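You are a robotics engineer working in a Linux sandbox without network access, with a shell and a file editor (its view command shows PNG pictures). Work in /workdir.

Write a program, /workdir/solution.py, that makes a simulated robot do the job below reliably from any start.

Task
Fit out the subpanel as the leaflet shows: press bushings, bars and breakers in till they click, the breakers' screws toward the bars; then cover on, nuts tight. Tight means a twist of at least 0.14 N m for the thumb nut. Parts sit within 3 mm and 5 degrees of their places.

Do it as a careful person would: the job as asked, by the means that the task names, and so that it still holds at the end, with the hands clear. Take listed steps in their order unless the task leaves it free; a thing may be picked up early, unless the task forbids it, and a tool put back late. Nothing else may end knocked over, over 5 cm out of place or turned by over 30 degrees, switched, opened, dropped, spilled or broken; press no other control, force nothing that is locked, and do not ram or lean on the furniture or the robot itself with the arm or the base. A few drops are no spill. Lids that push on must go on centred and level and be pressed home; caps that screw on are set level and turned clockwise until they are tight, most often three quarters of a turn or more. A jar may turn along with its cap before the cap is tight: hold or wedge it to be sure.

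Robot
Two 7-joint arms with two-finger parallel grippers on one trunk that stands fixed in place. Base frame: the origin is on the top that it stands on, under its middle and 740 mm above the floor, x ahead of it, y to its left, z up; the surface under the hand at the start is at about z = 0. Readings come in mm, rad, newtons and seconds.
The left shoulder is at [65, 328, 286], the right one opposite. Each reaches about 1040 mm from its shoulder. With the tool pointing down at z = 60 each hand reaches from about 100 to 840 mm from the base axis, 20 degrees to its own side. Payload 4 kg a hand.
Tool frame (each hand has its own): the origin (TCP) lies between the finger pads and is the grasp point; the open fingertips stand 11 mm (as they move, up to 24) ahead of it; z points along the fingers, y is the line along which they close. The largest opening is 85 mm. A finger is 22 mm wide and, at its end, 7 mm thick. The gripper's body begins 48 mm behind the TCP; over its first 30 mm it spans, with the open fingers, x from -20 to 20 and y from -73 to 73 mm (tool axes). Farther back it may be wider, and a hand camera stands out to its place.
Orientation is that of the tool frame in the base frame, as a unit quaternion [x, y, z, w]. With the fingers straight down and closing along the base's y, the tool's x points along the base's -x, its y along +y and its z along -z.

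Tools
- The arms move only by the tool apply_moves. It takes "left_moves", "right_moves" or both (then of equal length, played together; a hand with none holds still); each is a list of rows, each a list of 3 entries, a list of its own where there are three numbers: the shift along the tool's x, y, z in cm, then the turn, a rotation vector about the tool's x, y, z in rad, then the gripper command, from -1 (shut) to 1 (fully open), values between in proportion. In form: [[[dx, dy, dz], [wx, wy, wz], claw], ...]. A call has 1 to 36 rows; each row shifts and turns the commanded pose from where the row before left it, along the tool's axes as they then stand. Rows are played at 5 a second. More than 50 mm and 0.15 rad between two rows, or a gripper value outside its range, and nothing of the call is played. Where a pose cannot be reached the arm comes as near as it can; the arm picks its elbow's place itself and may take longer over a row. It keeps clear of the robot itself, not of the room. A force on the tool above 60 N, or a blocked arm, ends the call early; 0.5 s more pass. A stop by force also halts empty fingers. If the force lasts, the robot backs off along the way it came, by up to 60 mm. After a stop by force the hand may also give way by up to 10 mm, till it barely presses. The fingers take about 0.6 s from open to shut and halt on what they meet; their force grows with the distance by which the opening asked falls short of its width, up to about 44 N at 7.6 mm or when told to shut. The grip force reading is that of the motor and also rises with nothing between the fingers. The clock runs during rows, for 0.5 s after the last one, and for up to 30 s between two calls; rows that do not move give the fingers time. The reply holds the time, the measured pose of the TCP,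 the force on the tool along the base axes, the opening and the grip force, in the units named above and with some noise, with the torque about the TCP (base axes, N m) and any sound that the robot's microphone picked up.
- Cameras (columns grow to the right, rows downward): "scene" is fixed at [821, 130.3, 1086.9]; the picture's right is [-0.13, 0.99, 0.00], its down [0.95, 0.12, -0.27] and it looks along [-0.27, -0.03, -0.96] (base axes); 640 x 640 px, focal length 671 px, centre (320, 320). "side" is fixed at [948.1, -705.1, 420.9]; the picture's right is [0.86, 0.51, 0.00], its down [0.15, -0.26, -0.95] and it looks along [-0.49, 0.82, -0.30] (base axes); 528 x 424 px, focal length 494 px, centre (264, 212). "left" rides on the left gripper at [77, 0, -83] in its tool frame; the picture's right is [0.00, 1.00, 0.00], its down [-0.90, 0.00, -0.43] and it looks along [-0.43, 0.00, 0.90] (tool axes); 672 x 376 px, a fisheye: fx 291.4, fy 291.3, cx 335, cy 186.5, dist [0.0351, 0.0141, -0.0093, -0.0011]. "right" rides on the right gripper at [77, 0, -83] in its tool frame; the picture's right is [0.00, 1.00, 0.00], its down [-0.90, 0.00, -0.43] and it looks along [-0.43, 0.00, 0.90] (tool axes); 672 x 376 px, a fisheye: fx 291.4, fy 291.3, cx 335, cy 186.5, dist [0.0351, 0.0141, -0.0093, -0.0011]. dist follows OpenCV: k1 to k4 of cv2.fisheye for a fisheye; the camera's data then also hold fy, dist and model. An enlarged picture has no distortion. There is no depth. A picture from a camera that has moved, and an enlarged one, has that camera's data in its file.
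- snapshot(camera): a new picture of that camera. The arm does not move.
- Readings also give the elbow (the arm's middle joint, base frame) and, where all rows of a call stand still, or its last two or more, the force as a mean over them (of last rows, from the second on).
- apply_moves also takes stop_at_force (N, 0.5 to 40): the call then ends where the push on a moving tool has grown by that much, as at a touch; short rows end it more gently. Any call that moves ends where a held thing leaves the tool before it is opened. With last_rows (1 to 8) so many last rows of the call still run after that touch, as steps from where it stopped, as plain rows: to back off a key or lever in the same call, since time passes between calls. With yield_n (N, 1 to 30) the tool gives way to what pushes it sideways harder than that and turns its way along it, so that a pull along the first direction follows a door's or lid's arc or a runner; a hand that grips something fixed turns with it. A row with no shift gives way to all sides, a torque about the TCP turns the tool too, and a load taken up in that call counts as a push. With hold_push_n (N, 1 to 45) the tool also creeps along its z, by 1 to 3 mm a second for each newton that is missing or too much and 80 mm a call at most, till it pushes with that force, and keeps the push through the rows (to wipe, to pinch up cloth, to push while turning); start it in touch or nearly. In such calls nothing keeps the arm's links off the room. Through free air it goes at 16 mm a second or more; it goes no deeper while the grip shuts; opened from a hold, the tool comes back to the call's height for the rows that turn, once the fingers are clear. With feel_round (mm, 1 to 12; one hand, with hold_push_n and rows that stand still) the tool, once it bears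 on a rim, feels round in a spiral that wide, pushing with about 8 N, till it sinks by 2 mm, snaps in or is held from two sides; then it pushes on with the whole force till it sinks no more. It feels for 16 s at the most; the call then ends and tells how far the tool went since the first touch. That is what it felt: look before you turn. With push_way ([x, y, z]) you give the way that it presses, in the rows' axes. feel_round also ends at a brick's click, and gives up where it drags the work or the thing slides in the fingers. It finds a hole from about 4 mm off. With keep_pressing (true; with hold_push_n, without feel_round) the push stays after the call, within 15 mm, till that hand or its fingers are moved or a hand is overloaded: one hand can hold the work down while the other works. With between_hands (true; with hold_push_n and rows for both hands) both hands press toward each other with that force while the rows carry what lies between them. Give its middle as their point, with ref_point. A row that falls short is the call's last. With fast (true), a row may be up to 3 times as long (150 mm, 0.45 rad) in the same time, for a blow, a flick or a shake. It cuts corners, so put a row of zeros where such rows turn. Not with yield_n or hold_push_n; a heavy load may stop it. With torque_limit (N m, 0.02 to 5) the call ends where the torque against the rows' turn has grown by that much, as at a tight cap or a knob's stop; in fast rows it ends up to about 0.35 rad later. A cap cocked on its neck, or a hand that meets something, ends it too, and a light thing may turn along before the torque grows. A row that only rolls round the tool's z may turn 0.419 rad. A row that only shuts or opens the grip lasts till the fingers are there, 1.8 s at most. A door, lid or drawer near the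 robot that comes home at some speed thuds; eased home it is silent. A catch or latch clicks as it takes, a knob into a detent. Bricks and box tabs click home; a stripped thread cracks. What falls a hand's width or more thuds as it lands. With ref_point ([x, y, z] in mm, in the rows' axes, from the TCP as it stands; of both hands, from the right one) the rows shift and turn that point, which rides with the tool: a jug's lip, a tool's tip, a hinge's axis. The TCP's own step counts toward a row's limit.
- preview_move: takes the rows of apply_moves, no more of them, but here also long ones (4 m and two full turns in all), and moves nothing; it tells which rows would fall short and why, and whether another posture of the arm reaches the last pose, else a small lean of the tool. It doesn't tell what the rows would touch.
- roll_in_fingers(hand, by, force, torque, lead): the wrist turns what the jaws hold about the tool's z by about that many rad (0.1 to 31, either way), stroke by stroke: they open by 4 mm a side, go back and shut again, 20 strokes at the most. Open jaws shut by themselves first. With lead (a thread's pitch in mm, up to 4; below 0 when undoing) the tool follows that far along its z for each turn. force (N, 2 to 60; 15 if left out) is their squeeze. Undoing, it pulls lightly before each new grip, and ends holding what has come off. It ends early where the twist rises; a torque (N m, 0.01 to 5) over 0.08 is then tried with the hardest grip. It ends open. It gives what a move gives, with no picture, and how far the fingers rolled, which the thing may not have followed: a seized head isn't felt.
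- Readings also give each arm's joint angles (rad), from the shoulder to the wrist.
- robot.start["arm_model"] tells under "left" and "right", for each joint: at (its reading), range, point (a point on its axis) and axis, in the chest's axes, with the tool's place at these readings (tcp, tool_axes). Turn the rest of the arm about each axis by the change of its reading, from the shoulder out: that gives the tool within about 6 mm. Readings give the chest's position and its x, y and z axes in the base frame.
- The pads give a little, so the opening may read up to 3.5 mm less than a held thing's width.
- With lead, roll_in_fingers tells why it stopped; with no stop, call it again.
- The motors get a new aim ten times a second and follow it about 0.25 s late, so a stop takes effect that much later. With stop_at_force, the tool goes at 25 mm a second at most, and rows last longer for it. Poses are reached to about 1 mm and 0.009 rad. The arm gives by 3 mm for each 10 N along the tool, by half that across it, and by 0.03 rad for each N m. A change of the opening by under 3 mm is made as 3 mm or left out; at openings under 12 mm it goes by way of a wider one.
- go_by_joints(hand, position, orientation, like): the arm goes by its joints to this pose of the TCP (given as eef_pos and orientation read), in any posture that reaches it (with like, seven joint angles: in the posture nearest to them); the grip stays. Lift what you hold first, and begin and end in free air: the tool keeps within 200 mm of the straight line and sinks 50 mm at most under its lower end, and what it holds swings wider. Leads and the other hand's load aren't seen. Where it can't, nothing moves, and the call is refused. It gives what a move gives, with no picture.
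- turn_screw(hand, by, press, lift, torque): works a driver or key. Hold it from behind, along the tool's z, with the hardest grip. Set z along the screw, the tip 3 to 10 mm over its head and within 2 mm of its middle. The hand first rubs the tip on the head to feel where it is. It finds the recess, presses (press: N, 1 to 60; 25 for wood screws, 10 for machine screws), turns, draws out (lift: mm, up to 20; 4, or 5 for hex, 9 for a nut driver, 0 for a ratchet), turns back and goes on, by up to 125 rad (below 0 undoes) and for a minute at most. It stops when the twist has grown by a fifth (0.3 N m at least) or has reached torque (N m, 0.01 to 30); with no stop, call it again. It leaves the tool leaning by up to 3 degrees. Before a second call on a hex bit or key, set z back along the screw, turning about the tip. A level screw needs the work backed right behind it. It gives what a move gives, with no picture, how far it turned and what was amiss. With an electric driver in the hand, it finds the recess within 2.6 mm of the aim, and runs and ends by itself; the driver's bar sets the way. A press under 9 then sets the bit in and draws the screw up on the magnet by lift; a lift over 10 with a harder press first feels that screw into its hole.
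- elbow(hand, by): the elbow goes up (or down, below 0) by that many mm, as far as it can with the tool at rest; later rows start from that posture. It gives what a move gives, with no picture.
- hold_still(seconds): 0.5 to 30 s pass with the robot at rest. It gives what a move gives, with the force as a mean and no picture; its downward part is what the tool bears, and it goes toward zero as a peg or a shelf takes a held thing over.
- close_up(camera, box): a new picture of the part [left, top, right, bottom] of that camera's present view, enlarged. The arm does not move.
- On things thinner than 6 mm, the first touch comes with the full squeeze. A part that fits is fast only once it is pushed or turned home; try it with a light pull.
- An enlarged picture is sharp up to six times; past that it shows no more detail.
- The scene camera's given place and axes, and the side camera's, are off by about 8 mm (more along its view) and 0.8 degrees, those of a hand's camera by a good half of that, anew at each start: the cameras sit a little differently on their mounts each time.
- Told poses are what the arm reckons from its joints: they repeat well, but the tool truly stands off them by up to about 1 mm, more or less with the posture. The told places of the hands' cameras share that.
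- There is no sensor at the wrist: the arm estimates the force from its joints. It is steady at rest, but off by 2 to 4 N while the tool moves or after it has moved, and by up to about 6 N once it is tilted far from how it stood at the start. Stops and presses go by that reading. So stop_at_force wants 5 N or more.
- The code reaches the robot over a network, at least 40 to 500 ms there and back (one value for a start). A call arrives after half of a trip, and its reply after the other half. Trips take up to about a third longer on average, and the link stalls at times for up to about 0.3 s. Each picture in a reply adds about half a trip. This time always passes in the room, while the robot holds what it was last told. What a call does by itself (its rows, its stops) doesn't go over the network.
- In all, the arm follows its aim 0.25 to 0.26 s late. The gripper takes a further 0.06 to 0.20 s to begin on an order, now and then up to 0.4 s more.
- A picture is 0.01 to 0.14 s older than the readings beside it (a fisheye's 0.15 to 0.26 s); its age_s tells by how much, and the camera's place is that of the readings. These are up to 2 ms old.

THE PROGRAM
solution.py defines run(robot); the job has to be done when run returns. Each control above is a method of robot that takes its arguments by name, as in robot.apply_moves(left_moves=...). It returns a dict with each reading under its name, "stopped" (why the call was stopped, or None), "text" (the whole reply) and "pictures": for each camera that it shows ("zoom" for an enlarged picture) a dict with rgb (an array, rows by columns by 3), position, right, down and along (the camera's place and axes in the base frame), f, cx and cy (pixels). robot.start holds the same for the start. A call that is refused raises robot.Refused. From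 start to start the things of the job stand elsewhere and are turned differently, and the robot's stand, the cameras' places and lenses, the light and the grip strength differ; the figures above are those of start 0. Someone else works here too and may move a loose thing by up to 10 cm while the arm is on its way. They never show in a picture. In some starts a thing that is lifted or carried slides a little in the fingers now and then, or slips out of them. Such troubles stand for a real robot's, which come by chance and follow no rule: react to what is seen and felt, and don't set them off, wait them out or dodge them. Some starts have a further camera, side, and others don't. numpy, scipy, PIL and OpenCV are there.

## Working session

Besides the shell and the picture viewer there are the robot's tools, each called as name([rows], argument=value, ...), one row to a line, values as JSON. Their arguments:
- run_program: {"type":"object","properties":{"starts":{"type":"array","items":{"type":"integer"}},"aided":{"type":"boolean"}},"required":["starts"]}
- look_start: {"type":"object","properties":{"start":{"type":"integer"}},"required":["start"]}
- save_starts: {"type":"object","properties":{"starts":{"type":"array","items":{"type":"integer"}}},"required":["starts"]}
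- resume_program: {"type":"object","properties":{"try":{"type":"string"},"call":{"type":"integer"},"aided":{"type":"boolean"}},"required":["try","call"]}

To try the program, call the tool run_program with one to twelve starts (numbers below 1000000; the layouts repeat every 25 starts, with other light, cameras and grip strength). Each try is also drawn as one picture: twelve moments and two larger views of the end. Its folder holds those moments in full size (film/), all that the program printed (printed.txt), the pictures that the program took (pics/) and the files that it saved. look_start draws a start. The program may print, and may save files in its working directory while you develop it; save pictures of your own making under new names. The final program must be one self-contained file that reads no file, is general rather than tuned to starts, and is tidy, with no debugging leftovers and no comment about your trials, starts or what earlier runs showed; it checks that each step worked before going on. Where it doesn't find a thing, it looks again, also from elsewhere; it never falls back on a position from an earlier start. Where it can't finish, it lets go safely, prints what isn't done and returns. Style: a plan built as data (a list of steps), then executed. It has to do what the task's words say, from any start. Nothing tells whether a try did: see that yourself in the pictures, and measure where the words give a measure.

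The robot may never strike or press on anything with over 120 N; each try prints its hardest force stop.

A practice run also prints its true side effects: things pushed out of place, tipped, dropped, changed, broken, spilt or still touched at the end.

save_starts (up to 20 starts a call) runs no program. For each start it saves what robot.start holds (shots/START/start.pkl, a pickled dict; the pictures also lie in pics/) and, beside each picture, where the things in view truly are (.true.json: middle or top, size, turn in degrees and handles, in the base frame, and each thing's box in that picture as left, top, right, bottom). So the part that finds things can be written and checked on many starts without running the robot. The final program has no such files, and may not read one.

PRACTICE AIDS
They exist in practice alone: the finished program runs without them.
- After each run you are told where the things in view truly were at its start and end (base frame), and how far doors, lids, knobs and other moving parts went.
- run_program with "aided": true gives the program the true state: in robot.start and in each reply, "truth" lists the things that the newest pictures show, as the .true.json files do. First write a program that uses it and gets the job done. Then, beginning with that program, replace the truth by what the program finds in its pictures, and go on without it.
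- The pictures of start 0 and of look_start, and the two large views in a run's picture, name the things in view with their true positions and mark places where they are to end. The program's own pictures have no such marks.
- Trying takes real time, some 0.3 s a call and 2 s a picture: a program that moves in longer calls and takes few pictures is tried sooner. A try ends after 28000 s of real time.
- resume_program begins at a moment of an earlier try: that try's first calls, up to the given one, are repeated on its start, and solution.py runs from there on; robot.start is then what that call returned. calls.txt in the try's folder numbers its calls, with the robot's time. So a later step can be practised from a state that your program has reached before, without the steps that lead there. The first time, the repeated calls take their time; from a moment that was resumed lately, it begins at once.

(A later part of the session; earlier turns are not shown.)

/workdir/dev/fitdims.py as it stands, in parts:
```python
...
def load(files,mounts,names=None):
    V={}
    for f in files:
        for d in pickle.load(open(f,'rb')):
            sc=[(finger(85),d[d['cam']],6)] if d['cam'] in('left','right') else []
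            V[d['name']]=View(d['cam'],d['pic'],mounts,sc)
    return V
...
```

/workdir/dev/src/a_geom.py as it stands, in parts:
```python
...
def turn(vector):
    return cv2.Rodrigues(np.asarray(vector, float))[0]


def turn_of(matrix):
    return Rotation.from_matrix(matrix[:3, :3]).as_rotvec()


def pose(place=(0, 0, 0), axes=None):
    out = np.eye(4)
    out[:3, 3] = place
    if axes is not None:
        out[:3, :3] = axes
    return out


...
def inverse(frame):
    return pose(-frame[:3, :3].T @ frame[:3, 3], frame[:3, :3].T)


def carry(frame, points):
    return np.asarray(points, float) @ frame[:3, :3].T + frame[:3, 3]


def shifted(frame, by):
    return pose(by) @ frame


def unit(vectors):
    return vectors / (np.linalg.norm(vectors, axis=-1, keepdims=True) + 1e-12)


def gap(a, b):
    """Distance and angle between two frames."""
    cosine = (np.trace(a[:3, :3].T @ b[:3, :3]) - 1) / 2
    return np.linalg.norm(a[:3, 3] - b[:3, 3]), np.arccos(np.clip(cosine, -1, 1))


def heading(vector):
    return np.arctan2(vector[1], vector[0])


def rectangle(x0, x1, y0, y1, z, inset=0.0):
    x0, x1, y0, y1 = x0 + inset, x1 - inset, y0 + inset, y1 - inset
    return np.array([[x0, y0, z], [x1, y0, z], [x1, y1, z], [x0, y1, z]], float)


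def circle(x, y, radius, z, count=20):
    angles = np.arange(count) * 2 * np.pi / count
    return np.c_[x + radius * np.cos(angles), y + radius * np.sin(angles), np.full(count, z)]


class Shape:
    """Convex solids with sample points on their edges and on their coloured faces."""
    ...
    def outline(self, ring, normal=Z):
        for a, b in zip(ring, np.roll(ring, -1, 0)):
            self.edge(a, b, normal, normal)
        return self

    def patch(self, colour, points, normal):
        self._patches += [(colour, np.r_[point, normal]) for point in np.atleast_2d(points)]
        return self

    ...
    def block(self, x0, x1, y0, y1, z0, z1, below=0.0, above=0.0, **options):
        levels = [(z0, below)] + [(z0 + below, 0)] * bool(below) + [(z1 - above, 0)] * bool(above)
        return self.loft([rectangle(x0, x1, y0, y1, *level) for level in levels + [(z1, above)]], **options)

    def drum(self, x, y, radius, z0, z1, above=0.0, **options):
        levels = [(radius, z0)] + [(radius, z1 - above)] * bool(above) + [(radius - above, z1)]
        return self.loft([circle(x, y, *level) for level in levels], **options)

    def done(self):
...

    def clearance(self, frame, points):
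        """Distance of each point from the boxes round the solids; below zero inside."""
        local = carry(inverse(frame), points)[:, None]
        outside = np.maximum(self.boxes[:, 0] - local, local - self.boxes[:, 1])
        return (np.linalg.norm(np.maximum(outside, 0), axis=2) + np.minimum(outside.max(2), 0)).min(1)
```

```bash
cd /workdir/dev; cat cat.py show.py; python -c "
import pickle,numpy as np
s=pickle.load(open('../shots/0/start.pkl','rb'))
print(s.keys())
for h in('left','right'):
    print(s['arm_model'][h])
for i in range(25):
    s=pickle.load(open(f'../shots/{i}/start.pkl','rb')); p=s['pictures']['scene']
    print(i,np.round(p['position']),np.round(p['along'],2),round(p['f']),p['rgb'].shape[:2],np.round(s['left_eef_pos']),np.round(s['right_eef_pos']),np.round(s['chest position']),np.round(s['left_joint angles'][:3],1),np.round(s['right_joint angles'][:3],1))
"; python show.py d6.pkl a.png 3 gy gx gxz hand hand2 gy85
```

```text
import sys, numpy as np
from PIL import Image
out=sys.argv[1]; n=int(sys.argv[2]); fs=sys.argv[3:]
ims=[np.array(Image.open(f).convert('RGB')) for f in fs]
H=max(i.shape[0] for i in ims); W=max(i.shape[1] for i in ims)
rows=(len(ims)+n-1)//n
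o=np.zeros((rows*H,n*W,3),np.uint8)
for k,i in enumerate(ims): o[k//n*H:k//n*H+i.shape[0],k%n*W:k%n*W+i.shape[1]]=i
Image.fromarray(o).save(out)
import pickle,sys,numpy as np,cv2
from PIL import Image
D=pickle.load(open(sys.argv[1],'rb'))
names=sys.argv[4:]; n=int(sys.argv[3])
ims=[]
for nm in names:
    d=[d for d in D if d['name']==nm][0]; im=d['pic']['rgb'].copy(); cv2.putText(im,nm,(5,20),0,.6,(255,255,0),2); ims.append(im)
H=max(i.shape[0] for i in ims); W=max(i.shape[1] for i in ims)
rows=(len(ims)+n-1)//n
o=np.zeros((rows*H,n*W,3),np.uint8)
for k,i in enumerate(ims): o[k//n*H:k//n*H+i.shape[0],k%n*W:k%n*W+i.shape[1]]=i
Image.fromarray(o).save(sys.argv[2])
dict_keys(['stopped', 'text', 'time_s', 'left_eef_pos', 'left_orientation', 'left_contact_force', 'left_ft_torque', 'left_grip_width', 'left_finger_force', 'left_joint angles', 'left_elbow', 'right_eef_pos', 'right_orientation', 'right_contact_force', 'right_ft_torque', 'right_grip_width', 'right_finger_force', 'right_joint angles', 'right_elbow', 'chest position', 'chest axes', 'pictures', 'arm_model'])
{'at': [1.99805, -0.40038, 1.33343, 1.66819, 0.38938, 1.57097, 2.45777], 'range': [[-3.05433, 3.05433], [-2.19911, 2.19911], [-3.05433, 3.05433], [0.03491, 2.53073], [-3.05433, 3.05433], [-2.04204, 2.04204], [-3.05433, 3.05433]], 'point': [[60.0, 330.0, -128.3], [64.9, 327.8, 0.0], [104.7, 399.8, 193.8], [134.9, 469.8, 389.9], [292.8, 333.6, 392.7], [374.8, 266.6, 392.9], [375.0, 266.4, 225.4]], 'axis': [[0.0, 0.0, -1.0], [0.9101, -0.4143, 0.0], [0.1615, 0.3547, 0.9209], [0.5849, 0.7172, -0.3788], [0.7754, -0.6314, 0.0016], [0.6314, 0.7754, 0.0009], [0.0017, -0.0002, -1.0]], 'slides': [False, False, False, False, False, False, False], 'tcp': [375.3, 266.4, 83.4], 'tool_axes': [[-1.0, -0.0004, -0.0017], [-0.0004,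 1.0, -0.0002], [0.0017, -0.0002, -1.0]]}
{'at': [0.35727, 0.1871, -0.35709, 1.54863, 0.06597, 1.41721, 2.42304], 'range': [[-3.05433, 3.05433], [-2.19911, 2.19911], [-3.05433, 3.05433], [0.03491, 2.53073], [-3.05433, 3.05433], [-2.04204, 2.04204], [-3.05433, 3.05433]], 'point': [[60.0, -330.0, -128.3], [61.9, -335.0, 0.0], [100.8, -327.3, 206.7], [133.3, -308.8, 413.9], [284.2, -168.4, 382.5], [362.9, -99.3, 366.3], [362.9, -99.1, 198.9]], 'axis': [[0.0, 0.0, 1.0], [-0.3496, 0.9369, 0.0], [-0.1743, -0.0651, -0.9825], [-0.6494, 0.7577, 0.065], [-0.7439, -0.6507, 0.1525], [-0.6584, 0.7527, 0.0], [-0.0004, -0.0003, 1.0]], 'slides': [False, False, False, False, False, False, False], 'tcp': [362.9, -99.1, 56.8], 'tool_axes': [[-1.0, -0.0001, -0.0004], [-0.0001, 1.0, 0.0003], [0.0004, 0.0003, -1.0]]}
0 [ 821.  130. 1087.] [-0.27 -0.03 -0.96] 671 (640, 640) [375. 266. 369.] [363. -99. 343.] [  0.  -0. 286.] [ 2.  -0.4  1.3] [ 0.4  0.2 -0.4]
1 [ 330.   43. 1089.] [ 0.15 -0.01 -0.99] 674 (640, 640) [393. 238. 297.] [373. -47. 314.] [ -0.   0. 286.] [ 2.3 -0.6  1.4] [ 0.6  0.3 -0.2]
2 [ 775. -276. 1041.] [-0.23  0.28 -0.93] 677 (640, 640) [378. 263. 308.] [ 359. -112.  355.] [ -0.   0. 286.] [ 2.1 -0.4  1.4] [ 0.3  0.2 -0.4]
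3 [ 857. -172. 1408.] [-0.21  0.13 -0.97] 879 (640, 640) [442. 317. 316.] [373. -50. 341.] [ -0.  -0. 286.] [-0.9  0.5 -1.4] [ 0.6  0.3 -0.2]
4 [ 826.   58. 1068.] [-0.28  0.02 -0.96] 716 (640, 640) [437. 323. 348.] [374. -38. 343.] [ -0.   0. 286.] [-0.9  0.4 -1.4] [ 0.7  0.3 -0.1]
5 [ 751. -245. 1066.] [-0.23  0.21 -0.95] 701 (640, 640) [418. 193. 287.] [449. -99. 267.] [ -0.  -0. 286.] [-0.3  0.3 -0.9] [ 0.2  0.4 -0.6]
6 [ 731.  235. 1091.] [-0.21 -0.11 -0.97] 622 (640, 640) [465. 460. 319.] [458. -44. 266.] [ -0.   0. 286.] [0.1 0.3 0.6] [ 0.5  0.5 -0.2]
7 [ 872.   70. 1081.] [-0.3   0.02 -0.95] 718 (640, 640) [439. 322. 285.] [375. -32. 299.] [  0.   0. 286.] [-0.9  0.5 -1.3] [ 0.7  0.3 -0.1]
8 [ 729. -132. 1100.] [-0.21  0.08 -0.97] 710 (640, 640) [495. 224. 302.] [ 500. -211.  279.] [ -0.  -0. 286.] [-0.3  0.5 -0.9] [-0.3  0.5 -1. ]
9 [ 454.   61. 1119.] [ 0.06  0.03 -1.  ] 654 (640, 640) [446. 440. 343.] [376. -12. 297.] [  0.   0. 286.] [0.2 0.2 0.7] [ 0.8  0.3 -0. ]
10 [ 690.   74. 1088.] [-0.16 -0.13 -0.98] 743 (640, 640) [402. 223. 303.] [ 496. -220.  299.] [  0.  -0. 286.] [-0.6  0.4 -1.2] [-0.4  0.5 -1. ]
11 [ 679. -348. 1434.] [-0.09  0.23 -0.97] 879 (640, 640) [477. 261. 330.] [ 427. -169.  337.] [ -0.   0. 286.] [-0.5  0.4 -0.9] [-0.2  0.3 -0.9]
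12 [ 764.  105. 1080.] [-0.32 -0.07 -0.95] 711 (640, 640) [524. 345. 283.] [365. -87. 338.] [ -0.   0. 286.] [-0.7  0.7 -1.3] [ 0.4  0.2 -0.3]
13 [ 686. -322. 1062.] [-0.19  0.27 -0.94] 716 (640, 640) [492. 231. 298.] [ 445. -115.  261.] [  0.   0. 286.] [-0.5  0.6 -1.1] [ 0.1  0.4 -0.6]
14 [ 656.  193. 1100.] [-0.11  0.   -0.99] 699 (640, 640) [403. 417. 282.] [374.  40. 340.] [  0.  -0. 286.] [0.8 0.3 1.4] [0.9 0.4 0. ]
15 [ 809. -414. 1386.] [-0.2   0.26 -0.94] 879 (640, 640) [428. 168. 320.] [ 444. -120.  319.] [ -0.  -0. 286.] [-0.1  0.3 -0.7] [ 0.   0.4 -0.7]
16 [ 630.   49. 1103.] [-0.08 -0.11 -0.99] 643 (640, 640) [490. 234. 267.] [ 431. -160.  363.] [  0.  -0. 286.] [-0.4  0.5 -1. ] [-0.1  0.3 -0.7]
17 [ 790. -374. 1400.] [-0.21  0.24 -0.95] 879 (640, 640) [428. 170. 361.] [ 438. -140.  264.] [  0.   0. 286.] [ 0.1  0.2 -0.4] [ 0.   0.4 -0.6]
18 [ 753. -268. 1084.] [-0.24  0.21 -0.95] 722 (640, 640) [415. 197. 301.] [ 358. -116.  356.] [ -0.  -0. 286.] [-0.   0.2 -0.5] [ 0.2  0.2 -0.5]
19 [ 746. -316. 1416.] [-0.17  0.25 -0.95] 879 (640, 640) [376. 264. 350.] [ 362. -103.  369.] [  0.  -0. 286.] [-0.9  0.5 -1.7] [ 0.4  0.2 -0.4]
20 [ 789.  264. 1056.] [-0.26 -0.3  -0.92] 761 (640, 640) [422. 183. 327.] [ 446. -110.  264.] [  0.  -0. 286.] [-0.2  0.3 -0.7] [ 0.1  0.4 -0.5]
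21 [ 698. -428. 1391.] [-0.17  0.29 -0.94] 879 (640, 640) [396. 234. 358.] [ 436. -144.  331.] [ -0.   0. 286.] [-0.5  0.2 -0.9] [-0.   0.3 -0.7]
22 [ 683. -158. 1097.] [-0.16  0.11 -0.98] 701 (640, 640) [489. 236. 319.] [ 448. -102.  279.] [  0.  -0. 286.] [-0.3  0.4 -0.7] [ 0.2  0.4 -0.5]
23 [ 738. -147. 1094.] [-0.26  0.11 -0.96] 661 (640, 640) [408. 213. 355.] [ 445. -116.  300.] [ -0.   0. 286.] [ 0.1  0.1 -0.2] [ 0.1  0.4 -0.5]
24 [ 693.  119. 1102.] [-0.16 -0.15 -0.98] 747 (640, 640) [486. 244. 283.] [ 437. -142.  329.] [  0.   0. 286.] [-0.3  0.4 -0.7] [-0.   0.3 -0.7]
```

View /workdir/dev/a.png

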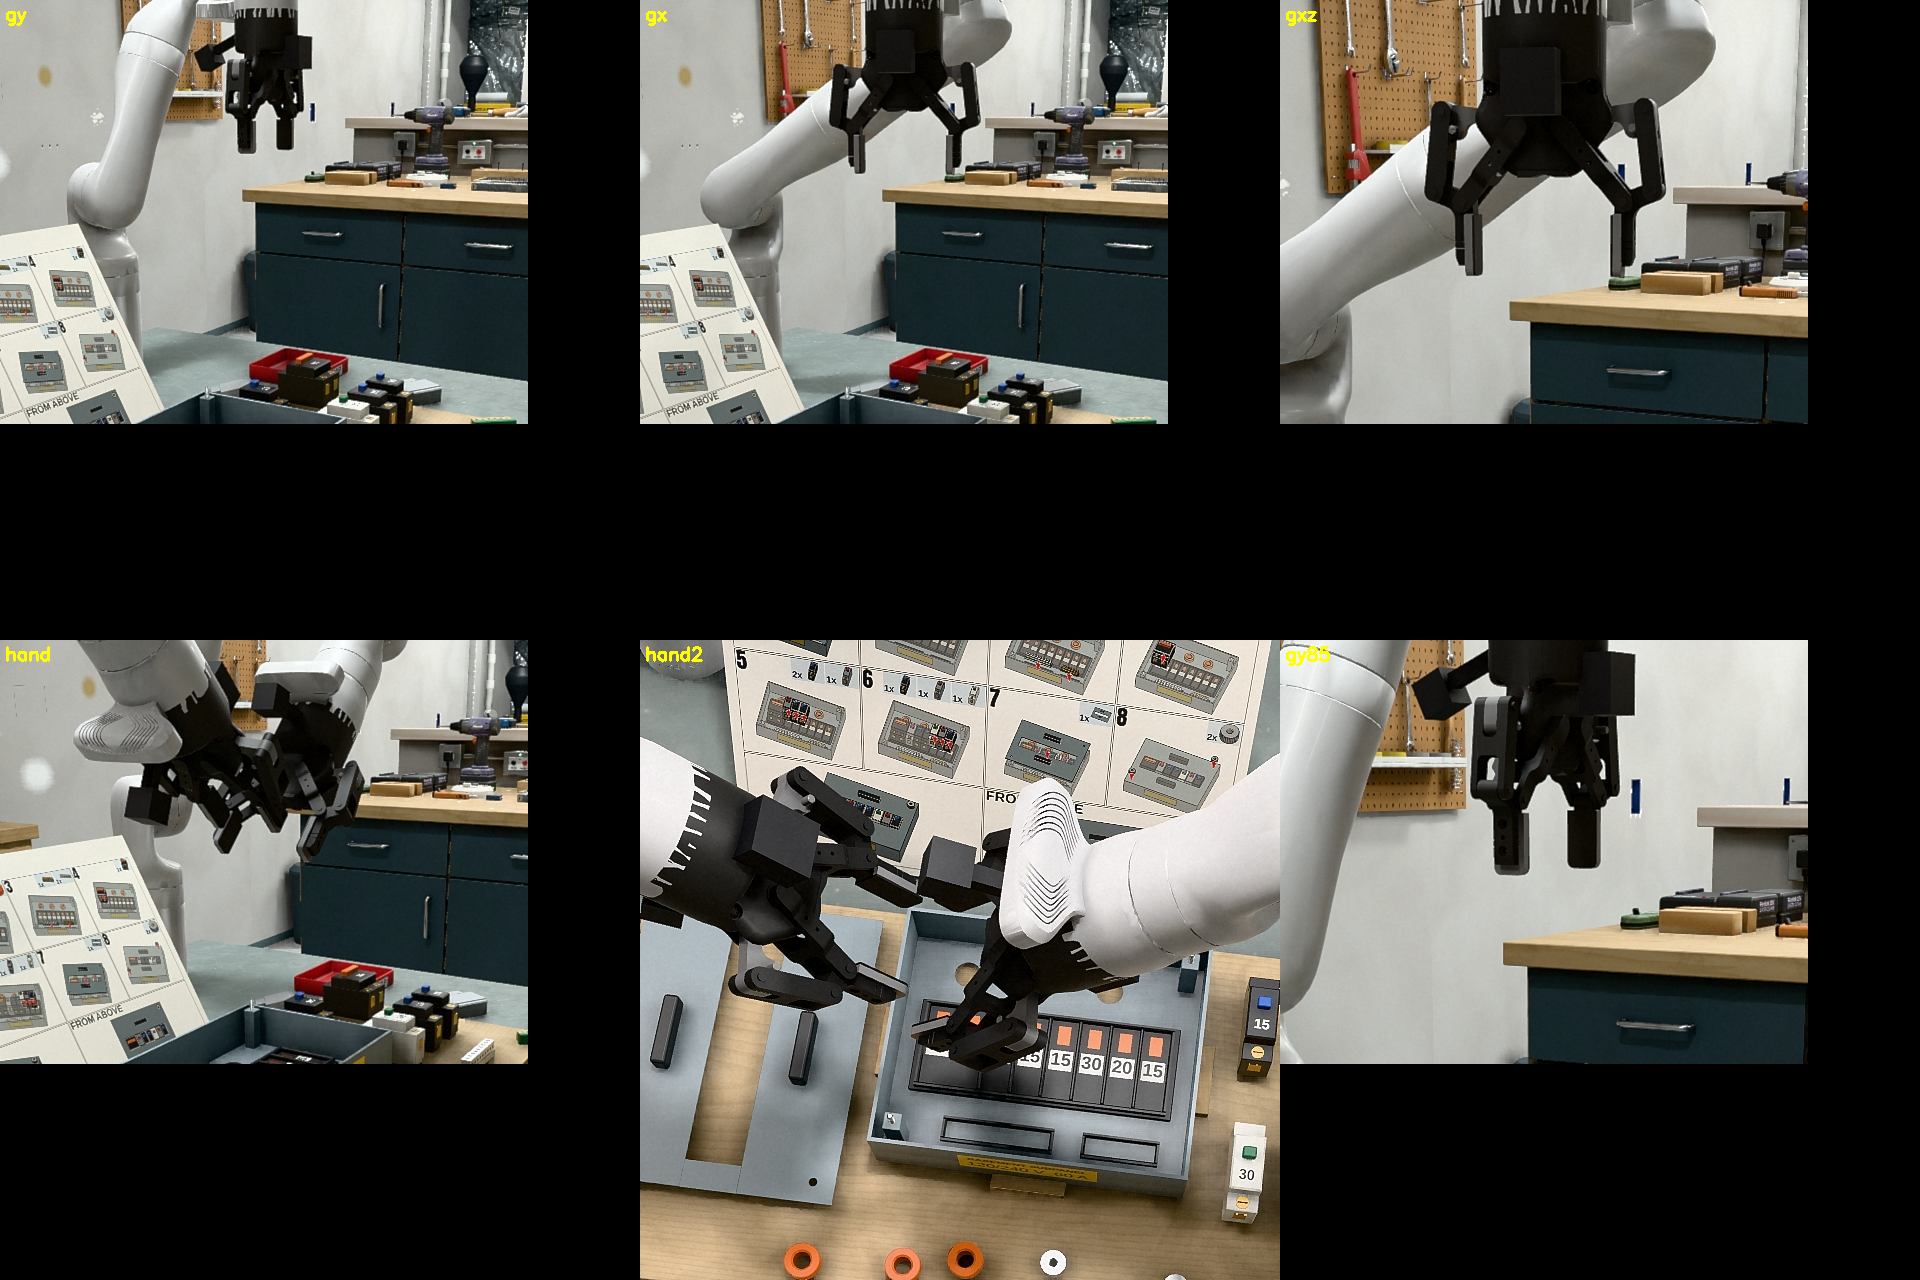

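```bash
cd /workdir/dev; python show.py d6.pkl a.png 3 boxa0 boxb0 boxa3 boxb3 boxa4 boxb1; python -c "
import pickle,numpy as np
m,d,T,t=pickle.load(open('boxfit.pkl','rb')); print(T.round(3)); print({k:round(float(v),1) for k,v in d.items()})"; grep -n "apply_moves" -A12 ../runs/006_start0/printed.txt | sed -n 1,5p; grep -n "elbow" -B1 -A25 ../runs/006_start0/printed.txt | head -60
```

```text
[[ 3.00000e-03 -1.00000e+00  0.00000e+00  4.33452e+02]
 [ 1.00000e+00  3.00000e-03 -0.00000e+00  5.02600e+01]
 [ 0.00000e+00  0.00000e+00  1.00000e+00  1.40000e+01]
 [ 0.00000e+00  0.00000e+00  0.00000e+00  1.00000e+00]]
{'pitch': 25.4, 'zl': 12.2, 'tw': 5.2, 't0': 13.8, 't1': 30.1, 'lw': 9.7, 'l0': -8.7, 'l1': 8.7, 'wx': 125.0, 'wy': 100.0, 'ix': 121.8, 'iy': 96.8, 'zw': 55.8, 'zf': 6.7, 'hr': 11.1, 'hx': -15.0, 'hp': 59.9, 'hy': 67.8, 'px': 107.9, 'py': 81.9, 'pw': 6.8, 'zp': 55.4, 'plx': 107.5, 'ply': 39.2, 'nx': -30.2, 'gx': 70.6, 'by': -68.5, 'nl': 45.7, 'gl': 32.2, 'bw': 10.0, 'zh': 7.8, 'sr': 2.4, 'zs': 69.1, 'cy': 0.5}
8:apply_moves 2.3s [] None
9-close_up 0.9s ['zoom'] None
10-47.2 5.8
11:apply_moves 1.8s [] None
12-close_up 0.6s ['zoom'] None
54-close_up 1.4s ['zoom'] None
55:elbow 3.2s [] None
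56-time_s: 54.8
57-left_eef_pos: [452.7, 99.6, 217.7]
58-left_orientation: [0.82, 0.572, -0.001, -0.001]
59-left_contact_force: [2.7, 1.3, -1.4]
60-left_ft_torque: [-0.06, 0.22, 0.12]
61-left_grip_width: 85.0
62-left_finger_force: 0.0
63-left_joint angles: [1.251, 0.665, 1.216, 1.634, -0.641, 1.309, -1.145]
64:left_elbow: [152.0, 81.7, 612.9]
65-right_eef_pos: [300.1, -559.9, 330.1]
66-right_orientation: [0.706, 0.708, 0.0, 0.001]
67-right_contact_force: [-0.2, 0.2, -1.2]
68-right_ft_torque: [-0.05, -0.12, -0.1]
69-right_grip_width: 85.0
70-right_finger_force: 0.0
71-right_joint angles: [-0.681, 0.056, 0.094, 1.728, -0.005, 1.356, 2.349]
72:right_elbow: [75.1, -348.9, 706.1]
73-chest position: [0.0, -0.1, 285.9]
74-chest axes: [[1.0, 0.0, 0.0], [0.0, 1.0, 0.0], [0.0, 0.0, 1.0]]
75-[1.251, 0.665, 1.216, 1.634, -0.641, 1.309, -1.145]
76-[[ -0.    -1.     0.   480.  ]
77- [ -0.71   0.    -0.71   0.  ]
78- [  0.71  -0.    -0.71 300.  ]
79- [  0.     0.     0.     1.  ]]
80-[[ -0.    -1.     0.   480.  ]
81- [ -0.71   0.     0.71 -77.78]
82- [ -0.71   0.    -0.71 377.78]
83- [  0.     0.     0.     1.  ]]
84-want [ 0.256  0.394 -0.     1.696 -0.916  1.04   1.799]
85-go_by_joints 11.5s [] None
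86-   err [ 0.4 -0.3  0. ] [-0.09  0.08 -0.21] [0.237, 0.396, -0.024, 1.691, -0.908, 1.037, 1.791]
87-want [ 0.077  0.291  0.     1.579 -0.818  1.308 -1.408]
88-go_by_joints 12.6s [] None
89-   err [-0.3  -0.22  0.02] [ 0.03 -0.08 -0.36] [0.07, 0.29, -0.009, 1.581, -0.819, 1.306, -1.401]
90-preview_move 0.5s [] None
91-every row is in reach
92-apply_moves 1.4s [] None
93-time_s: 77.7
94-left_eef_pos: [480.3, -0.3, 299.9]
95-left_orientation: [0.654, -0.652, 0.27, 0.273]
96-left_contact_force: [-1.0, 1.7, -1.7]
97-left_ft_torque: [-0.28, -0.11, 0.07]
--
100-left_joint angles: [0.237, 0.396, -0.024, 1.691, -0.908, 1.037, 1.789]
101:left_elbow: [218.9, 297.1, 674.0]
102-right_eef_pos: [480.2, -35.0, 334.7]
103-right_orientation: [-0.651, 0.655, 0.273, 0.268]
104-right_contact_force: [1.6, -1.2, -0.1]
105-right_ft_torque: [0.07, 0.21, 0.17]
106-right_grip_width: 55.4
107-right_finger_force: 0.1
108-right_joint angles: [0.145, 0.344, -0.042, 1.651, -0.852, 1.148, -1.393]
109:right_elbow: [201.1, -315.1, 681.9]
110-right joints allow a turn about the tool's z of: [1.745, -6.109]
111-chest position: [0.0, -0.1, 285.9]
112-chest axes: [[1.0, 0.0, 0.0], [0.0, 1.0, 0.0], [0.0, 0.0, 1.0]]
113-   err [ 0.2   0.36 -0.66] [-0.25 -0.    0.45] [0.145, 0.344, -0.042, 1.651, -0.852, 1.148, -1.393] F [1.6, -1.2, -0.1] 55.4
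114-close_up 0.8s ['zoom'] None
```

View /workdir/dev/a.png

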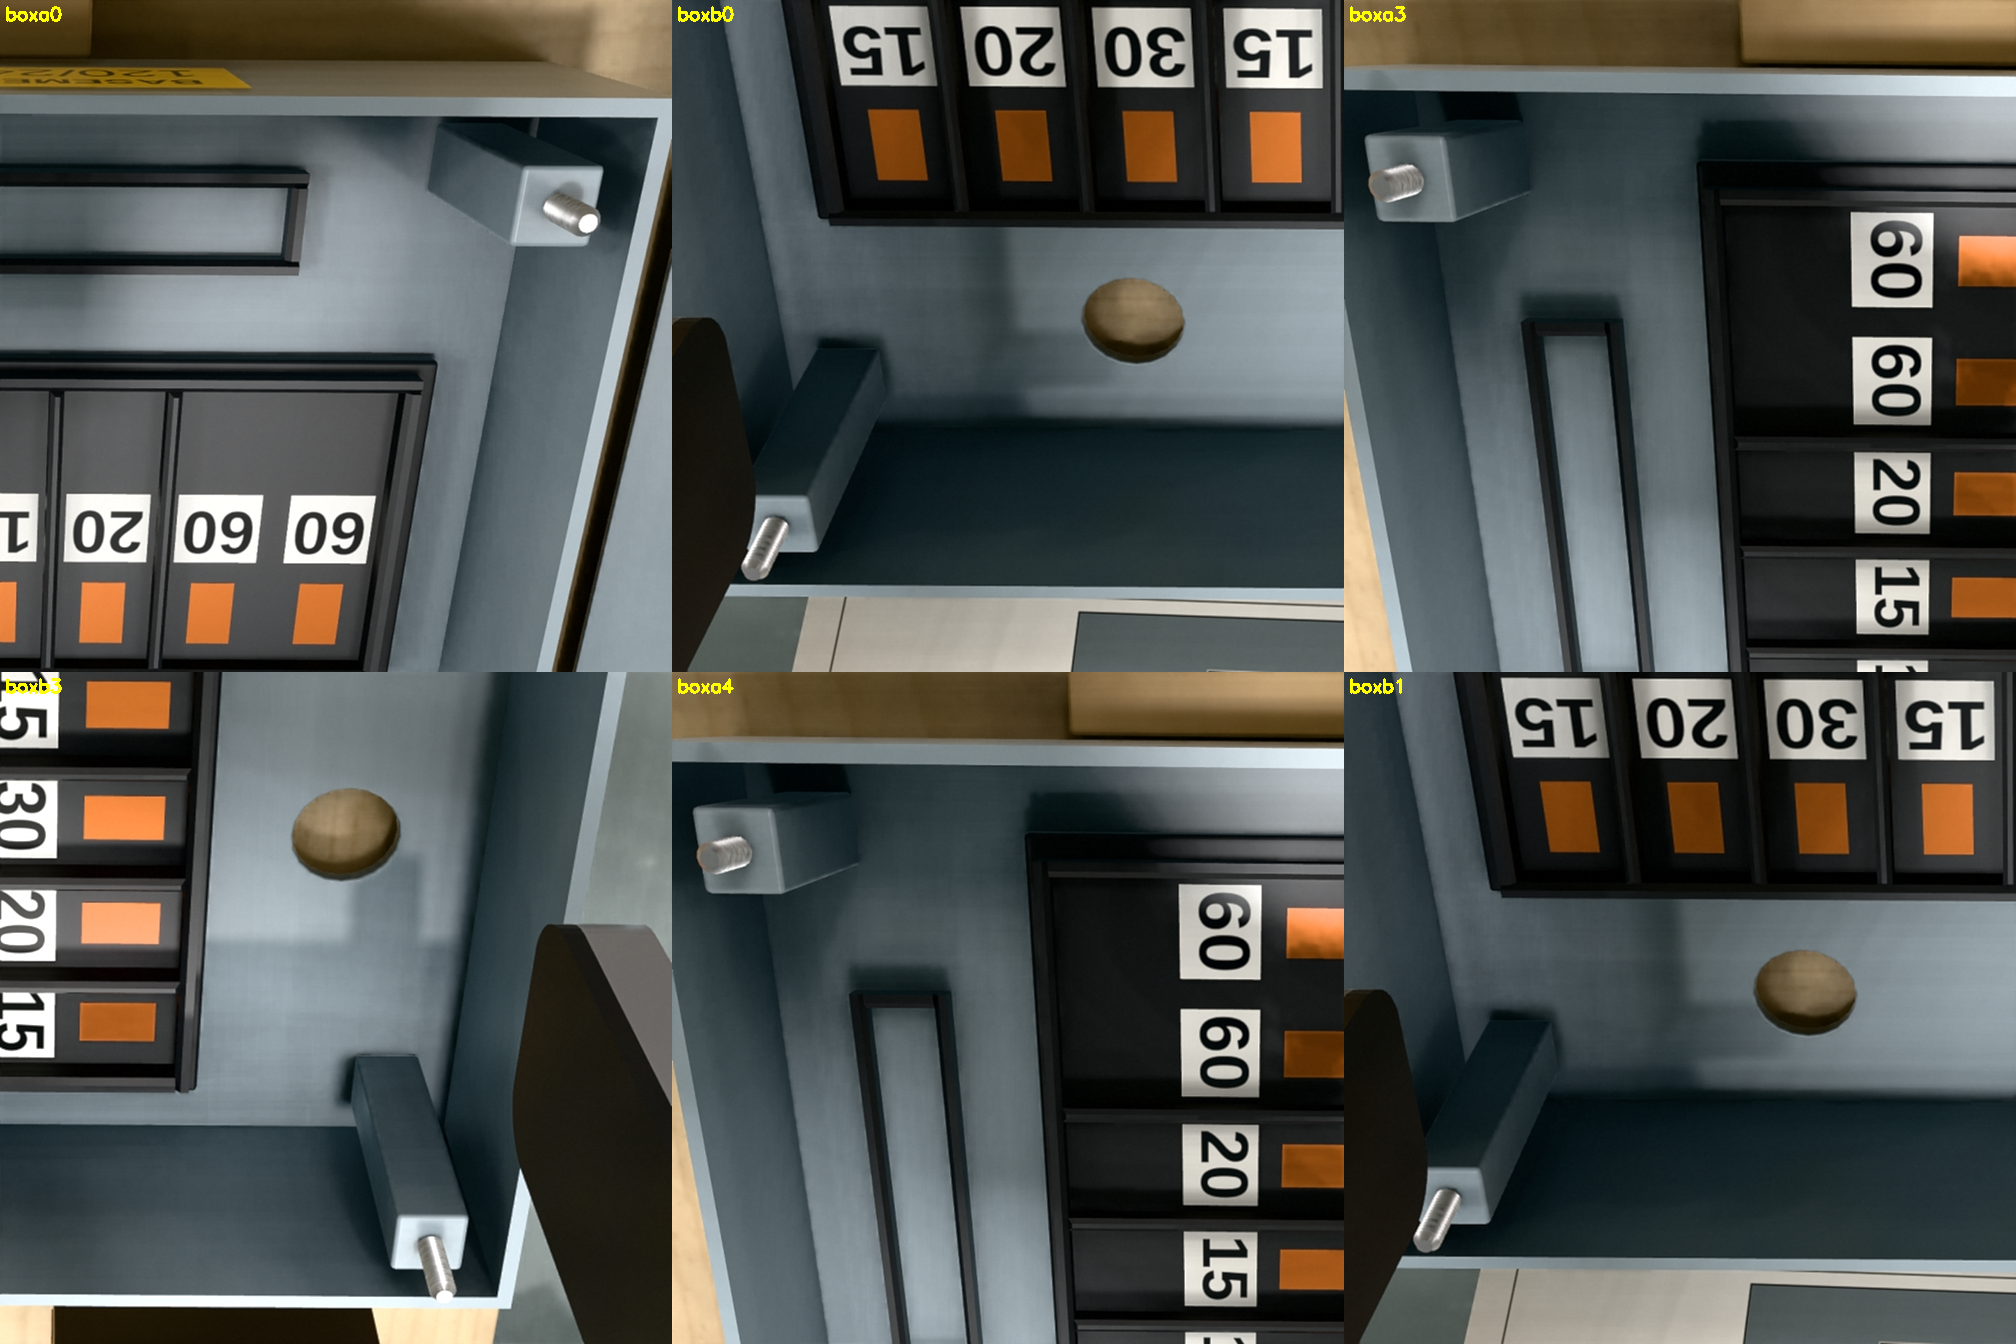

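```bash
cd /workdir/dev; python - <<'EOF'
s=open('src/a_geom.py').read()
i=s.index("    def clearance(self, frame, points):")
s=s[:i]+'''    def blocks(self, frame):
        """The boxes round the solids, as rows of centre, half sizes and axes."""
        centres = carry(frame, self.boxes.mean(1))
        return np.c_[centres, (self.boxes[:, 1] - self.boxes[:, 0]) / 2, np.tile(frame[:3, :3].ravel(), (len(centres), 1))]


def distances(one, other, beyond=30.0):
    """For each block of `one`, a lower bound of its distance from `other`; below zero they overlap."""
    out = np.full(len(one), beyond)
    offsets = other[None, :, :3] - one[:, None, :3]
    rough = np.abs(np.einsum("nmi,mij->nmj", offsets, other[:, 6:].reshape(-1, 3, 3))) - other[:, 3:6]
    i, k = np.nonzero(rough.max(2) - np.linalg.norm(one[:, 3:6], axis=1)[:, None] < beyond)
    a, b = one[i, 6:].reshape(-1, 3, 3), other[k, 6:].reshape(-1, 3, 3)
    rows_a, rows_b = a.transpose(0, 2, 1), b.transpose(0, 2, 1)
    crossed = np.cross(rows_a[:, :, None], rows_b[:, None]).reshape(-1, 9, 3)
    axes = unit(np.concatenate([rows_a, rows_b, crossed + 1e-6 * rows_a[:, :1]], 1))
    spans = np.abs(axes @ a) @ one[i, 3:6, None] + np.abs(axes @ b) @ other[k, 3:6, None]
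    np.minimum.at(out, i, (np.abs(axes @ offsets[i, k][..., None]) - spans).max((1, 2), initial=-np.inf))
    return out
'''
open('src/a_geom.py','w').write(s)
EOF
cat > src/b_shapes.py <<'EOF'
# ---------------------------------------------------------------- the things of the job
# Panel frame: x along the row of slots, y toward the cable holes, z up from the board it stands on.

BOARD_TOP, PITCH, FLOOR, SLOT_FLOOR, RIM = 14.0, 25.4, 6.0, 12.0, 55.0
HOLES = [(x, 68.0) for x in (-75.0, -15.0, 45.0)]
STUDS = [(108.0, 82.0), (-108.0, -82.0)]
HOLDERS = {"neutral bar": (-30.0, -68.5, 42.9), "ground bar": (70.0, -68.5, 29.1)}


def slot_x(number):
    return (number - 4.5) * PITCH


def panel_shape():
    shape = Shape(3.0)
    for x in map(slot_x, range(1, 9)):
        shape.outline(rectangle(x - 5.2, x + 5.2, 13.8, 30.2, SLOT_FLOOR)).patch("orange", (x, 22, SLOT_FLOOR), Z)
        shape.outline(rectangle(x - 9.7, x + 9.7, -8.7, 8.7, SLOT_FLOOR))
    shape.outline(rectangle(-125, 125, -100, 100, RIM)).outline(rectangle(-122, 122, -97, 97, RIM))
    for side in (1, -1):
        shape.block(*sorted((side * 122, side * 125)), -100, 100, 0, RIM, edges=False)
        shape.block(-125, 125, *sorted((side * 97, side * 100)), 0, RIM, edges=False)
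    for x, y in STUDS:
        shape.block(x - 7, x + 7, y - 7, y + 7, FLOOR, RIM, foot=False).drum(x, y, 2.5, RIM, 69, edges=False)
    for x, y in HOLES:
        shape.outline(circle(x, y, 11, FLOOR))
    return shape.block(-107.5, 107.5, -39.3, 39.3, FLOOR, SLOT_FLOOR, edges=False).block(
        -125, 125, -100, 100, 0, FLOOR, edges=False).done()


def breaker_shape(poles):
    half, toggle = 12.7 * poles - 0.3, 12.7 * poles - 7.7
    shape = Shape()
    shape.block(1 - half, half - 1, -35, 35, 0, 7, below=1.6).block(-half, half, -36, 36, 7, 44)
    shape.block(-half, half, -22, 22, 44, 58, above=1.4).block(-toggle, toggle, 2.4, 10.8, 58, 65.3)
    for x in (np.arange(poles) - (poles - 1) / 2) * PITCH:
        shape.outline(circle(x, -29, 5.2, 44.6, 12))
        shape.outline(rectangle(x - 5.1, x + 5.1, 20, 34.7, -36.2)[:, [0, 2, 1]], -Y)
    return shape.done()


def bar_shape(half, screws, pitch):
    shape = Shape(2.0)
    shape.block(-half, half, -7, 7, 0, 9, below=1.2).block(2.4 - half, half - 2.4, -6.1, 6.1, 9, 20.6)
    for x in (np.arange(screws) - (screws - 1) / 2) * pitch:
        shape.outline(circle(x, 0, 3, 21, 8))
        for side in (1, -1):
            shape.outline(circle(x, 14.5, 2, side * 6.2, 6)[:, [0, 2, 1]], side * Y)
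    return shape.done()


def bushing_shape():
    shape = Shape().drum(0, 0, 10.5, 0, 6).drum(0, 0, 14, 6, 16, above=1.0)
    return shape.outline(circle(0, 0, 8.5, 16)).done()


def nut_shape():
    return Shape().drum(0, 0, 10, 0, 11).outline(circle(0, 0, 3.7, 11, 10)).done()


def cover_shape():
    shape = Shape(4.0).outline(rectangle(-125, 125, -100, 100, 2)).outline(rectangle(-102.2, 102.2, -22.8, 22.8, 2))
    for side, (x, y) in zip((1, -1), STUDS):
        shape.block(-125, 125, *sorted((side * 22.8, side * 100)), 0, 2, edges=False)
        shape.block(*sorted((side * 102.2, side * 125)), -22.8, 22.8, 0, 2, edges=False)
        shape.block(-29, 29, side * 56 - 6, side * 56 + 6, 2, 20, above=1.2).outline(circle(x, y, 3.3, 2, 8))
    return shape.done()


def fingertip(opening):
    """How far the fingertips stand ahead of the TCP."""
    return np.sqrt(57.5 ** 2 - (opening / 2 - 5.7) ** 2) - 33


@lru_cache(None)
def hand_shape(opening):
    shape, tip, face = Shape(), fingertip(opening), opening / 2
    finger = [(11, face, face + 7.5, tip - 38, tip), (11, face + 7.5, face + 13, tip - 42, tip - 4),
              (13.5, face + 6, face + 23, tip - 50, tip - 36), (13.5, face + 6, face + 31, tip - 62, tip - 44),
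              (19.5, 0.4 * face + 4, face + 14, tip - 62, tip - 38), (20, 0, 73, -100, min(tip - 62, -48))]
    for side, (x, y0, y1, z0, z1) in product((1, -1), finger):
        shape.block(-x, x, *sorted((side * y0, side * y1)), z0, z1, edges=False)
    shape.block(-20, 20, -30, 30, -80, -48, edges=False).block(-60, 46, -46, 46, -130, -72, edges=False)
    shape.block(62, 105, -20, 20, -118, -76, edges=False).block(-48, 95, -52, 52, -190, -130, edges=False)
    return shape.block(-50, 50, -50, 50, -350, -190, edges=False).done()
EOF
cat > src/d_arms.py <<'EOF'
# ---------------------------------------------------------------- the arms

HANDS = ("left", "right")
FINGERS_DOWN = np.diag([-1.0, 1.0, -1.0])
ROW_MM, ROW_RAD = 45.0, 0.14


class Arm:
    """The joints of one arm: where they put the tool, and how they follow it."""

    def __init__(self, start, hand):
        model = start["arm_model"][hand]
        chest = pose(start["chest position"], np.array(start["chest axes"]).T)
        self.zero, self.range = np.array(model["at"]), np.array(model["range"])
        self.points, self.axes = carry(chest, model["point"]), unit(np.array(model["axis"])) @ chest[:3, :3].T
        self.tool = chest @ pose(model["tcp"], turn(turn_of(np.array(model["tool_axes"]).T)))
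        self.twists = np.zeros((7, 4, 4))
        for twist, point, axis in zip(self.twists, self.points, self.axes):
            twist[:3, :3] = np.cross(np.eye(3), axis)
            twist[:3, 3] = -twist[:3, :3] @ point
        self.squares = self.twists @ self.twists
        self.shoulder = np.r_[self.points[0, :2], self.points[1, 2]]

    def chain(self, angles):
        """The tool's frame, and a point and the direction of each joint's axis."""
        change = (angles - self.zero)[:, None, None]
        moves = np.eye(4) + np.sin(change) * self.twists + (1 - np.cos(change)) * self.squares
        for k in range(1, 7):
            moves[k] = moves[k - 1] @ moves[k]
        points = (moves[:, :3, :3] @ self.points[..., None])[..., 0] + moves[:, :3, 3]
        return moves[6] @ self.tool, points, (moves[:, :3, :3] @ self.axes[..., None])[..., 0]

    def follow(self, angles, goal, raise_elbow=False, rounds=4):
        """The joint angles after the tool has gone to the goal, or None if it does not get there."""
        angles = np.array(angles, float)
        for _ in range(rounds):
            tool, points, axes = self.chain(angles)
            error = np.r_[(goal[:3, 3] - tool[:3, 3]) / 1000, cv2.Rodrigues(goal[:3, :3] @ tool[:3, :3].T)[0].ravel()]
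            if np.abs(error).max() < 2e-3 and not (raise_elbow and abs(angles[2]) > 0.03):
                return angles
            arms = (tool[:3, 3] - points) / 1000
            linear = axes[:, [1, 2, 0]] * arms[:, [2, 0, 1]] - axes[:, [2, 0, 1]] * arms[:, [1, 2, 0]]
            rates = np.vstack([linear.T, axes.T] + [np.eye(7)[2]] * raise_elbow)
            error = np.r_[error, [-angles[2]] * raise_elbow]
            change = rates.T @ np.linalg.solve(rates @ rates.T + 1e-5 * np.eye(len(rates)), error)
            angles += change * min(1.0, 0.5 / (np.abs(change).max() + 1e-9))
        return None

    def slack(self, angles):
        """How far the joints are from their ends and the elbow from being straight."""
        return min((angles - self.range[:, 0]).min(), (self.range[:, 1] - angles).min(), angles[3] - 0.3)

    def posture(self, goal):
        """The joint angles that reach the goal with the elbow up, or None."""
        wrist = goal[:3, 3] - 309.5 * goal[:3, 2] - self.shoulder
        if not 235 < np.linalg.norm(wrist) < 730:
            return None
        angles = np.array([0, 0.5, 0, 1.5, 0, 1.1, 0])
        tool = self.chain(angles)[0]
        angles[0] = self.axes[0, 2] * (heading(wrist) - heading(tool[:3, 3] - self.shoulder))
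        tool, _, axes = self.chain(angles)
        angles[6] = swing_and_twist(tool, goal)[1] * np.sign(axes[6] @ tool[:3, 2])
        angles = self.follow(angles, goal, True, 14)
        return None if angles is None else (angles + np.pi) % (2 * np.pi) - np.pi

    def links(self, angles):
        """Blocks round the upper arm and the forearm."""
        points = self.chain(angles)[1]
        ends = np.r_[np.linspace(points[1], points[3], 6)[1:], np.linspace(points[3], points[5], 5)[1:]]
        return np.c_[ends, np.full((len(ends), 3), 48.0), np.tile(np.eye(3).ravel(), (len(ends), 1))]


def swing_and_twist(start, goal):
    """The least turn that brings one z onto the other, and the roll about z that is then left."""
    axis = np.cross(start[:3, 2], goal[:3, 2])
    swing = unit(axis) * np.arctan2(np.linalg.norm(axis), start[:3, 2] @ goal[:3, 2])
    return swing, heading((turn(swing) @ start[:3, :3]).T @ goal[:3, 0])


def fingers_down(place, yaw):
    """The tool pointing down, with its x, the camera's side, toward `yaw`."""
    return pose(place, turn(Z * (yaw + np.pi)) @ FINGERS_DOWN)


def line(start, goal, step=ROW_MM):
    distance, angle = gap(start, goal)
    count = int(max(distance / step, angle / ROW_RAD)) + 1
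    rotation = turn_of(inverse(start) @ goal)
    return [pose(start[:3, 3] + share * (goal - start)[:3, 3], start[:3, :3] @ turn(share * rotation))
            for share in np.arange(1, count + 1) / count]


def arc(start, goal, centre, height, long_way):
    """Up to a height, round the centre and down again, turning the tool on the level stretch."""
    ends = [shifted(frame, Z * max(0.0, height - frame[2, 3])) for frame in (start, goal)]
    swing, twist = swing_and_twist(*ends)
    twist -= long_way * 2 * np.pi * np.sign(twist)
    a, b = (np.r_[np.linalg.norm(p[:2] - centre[:2]), heading(p - centre), p[2]] for p in (ends[0][:3, 3], ends[1][:3, 3]))
    length = np.linalg.norm((b - a) * [1, max(a[0], b[0]), 1])
    count = int(max(length / ROW_MM, np.hypot(np.linalg.norm(swing), twist) / ROW_RAD)) + 1
    frames = line(start, ends[0]) if ends[0][2, 3] > start[2, 3] else []
    for share in np.arange(1, count + 1) / count:
        radius, angle, z = a + share * (b - a)
        frames.append(pose((centre[0] + radius * np.cos(angle), centre[1] + radius * np.sin(angle), z),
                           turn(share * swing) @ start[:3, :3] @ turn(share * twist * Z)))
    return frames + (line(ends[1], goal) if ends[1][2, 3] > goal[2, 3] else [])


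class Trouble(Exception):
    """A step did not go as it should; it may work when tried afresh."""


class Rig:
    """The robot's calls, in frames and millimetres."""

    def __init__(self, robot):
        self.robot, self.reading = robot, robot.start
        self.arms = {hand: Arm(robot.start, hand) for hand in HANDS}
        self.asked = {hand: 85.0 for hand in HANDS}

    def call(self, name, **arguments):
        try:
            reply = getattr(self.robot, name)(**arguments)
        except self.robot.Refused as refusal:
            raise Trouble(f"{name} was refused: {refusal}") from None
        if "left_eef_pos" in reply:
            self.reading = reply
        return reply

    def tool(self, hand):
        return pose(self.reading[f"{hand}_eef_pos"], Rotation.from_quat(self.reading[f"{hand}_orientation"]).as_matrix())

    def joints(self, hand):
        return np.array(self.reading[f"{hand}_joint angles"])

    def width(self, hand):
        return self.reading[f"{hand}_grip_width"]

    def force(self, hand):
        return np.array(self.reading[f"{hand}_contact_force"])

    def play(self, hand, frames, opening=None, **options):
        """Moves the tool through the frames; gives the last reply."""
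        if opening is not None:
            self.asked[hand] = float(np.clip(opening, 0, 85))
        before, rows = self.tool(hand), []
        for frame in frames:
            step = inverse(before) @ frame
            rows.append([list(step[:3, 3] / 10), list(turn_of(step)), self.asked[hand] / 42.5 - 1])
            before = frame
        for first in range(0, len(rows), 36):
            reply = self.call("apply_moves", **{f"{hand}_moves": rows[first:first + 36]}, **options)
            if reply["stopped"]:
                break
        return reply

    def go(self, hand, goal, opening=None, step=ROW_MM, **options):
        return self.play(hand, line(self.tool(hand), goal, step), opening, **options)

    def grip(self, hand, opening):
        return self.play(hand, [self.tool(hand)], opening)

    def by_joints(self, hand, goal, like):
        return self.call("go_by_joints", hand=hand, position=list(goal[:3, 3]), like=list(like),
                         orientation=list(Rotation.from_matrix(goal[:3, :3]).as_quat()))

    def route(self, hand, goal, body, obstacles):
        """The cheapest free way to the goal, as stretches between which the elbow is raised."""
        arm, start = self.arms[hand], self.tool(hand)
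        ways = [arc(start, goal, arm.shoulder, height, long_way)
                for height in (0, 190, 260, 350) for long_way in (False, True)]
        for frames in sorted(ways, key=len):
            angles, stretches = self.joints(hand), [[]]
            blocks = [body(frame) for frame in frames]
            needed = min(12.0, distances(np.r_[body(start), blocks[-1]], obstacles).min() - 1)
            if distances(np.concatenate(blocks), obstacles).min() < needed:
                continue
            for before, frame in zip([start] + frames, frames):
                after = arm.follow(angles, frame)
                if after is None or arm.slack(after) < 0.04 or abs(after[2] * np.sin(after[1])) > 0.5:
                    angles = arm.follow(angles, before, True, 14)
                    after = None if angles is None else arm.follow(angles, frame)
                    stretches.append([])
                if after is None or arm.slack(after) < 0.03 or distances(arm.links(after), obstacles).min() < 0:
                    break
                angles = after
                stretches[-1].append(frame)
            else:
                return stretches
        return None
EOF
cat > build.py <<'EOF'
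import sys,glob,os
os.chdir(os.path.dirname(os.path.abspath(__file__)))
def source(extra=()):
    return '\n\n'.join(open(f).read().rstrip('\n')+'\n' for f in sorted(glob.glob('src/*.py'))+list(extra))
if __name__=='__main__':
    open('../solution.py','w').write(source(sys.argv[1:]))
    print(len(open('../solution.py').read().splitlines()),'lines')
EOF
cat > lib.py <<'EOF'
import glob,pickle,json,sys,time,os
from PIL import Image
for _f in sorted(glob.glob('/workdir/dev/src/*.py')): exec(compile(open(_f).read(),_f,'exec'))
np.set_printoptions(precision=2,suppress=True,linewidth=170)
def start(i): return pickle.load(open(f'/workdir/shots/{i}/start.pkl','rb'))
EOF
cat > t1.py <<'EOF'
from lib import *
s=start(0)
for h in HANDS:
    a=Arm(s,h)
    t=time.time()
    for p,y in(([435,50,60],0),([435,50,60],2),([650,370,30],-2),([300,-560,330],1),([300,560,330],1)):
        print(a.posture(fingers_down(p,y)))
    print(time.time()-t)
class R: start=s
r=Rig(R)
obs=panel_shape().blocks(pose([435,50,14]))
t=time.time()
print([len(x) for x in r.route('right',fingers_down([435,50,100],1),hand_shape(85).blocks,obs)],time.time()-t)
EOF
python t1.py
```

```text
[ 0.64  0.69  0.    1.76 -0.    0.69 -0.64]
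[ 0.64  0.69  0.    1.76 -0.    0.69 -2.64]
[-0.07  0.95  0.    1.28 -0.    0.92  2.07]
None
[-0.77  0.05  0.    1.73 -0.    1.36 -0.23]
0.002421855926513672
[ 0.79  0.79  0.    1.51  0.    0.83 -0.79]
[0.79 0.79 0.   1.51 0.   0.83 1.21]
None
[-0.77  0.05  0.    1.73  0.    1.36  1.77]
None
0.0014736652374267578
[16] 0.014996528625488281
```

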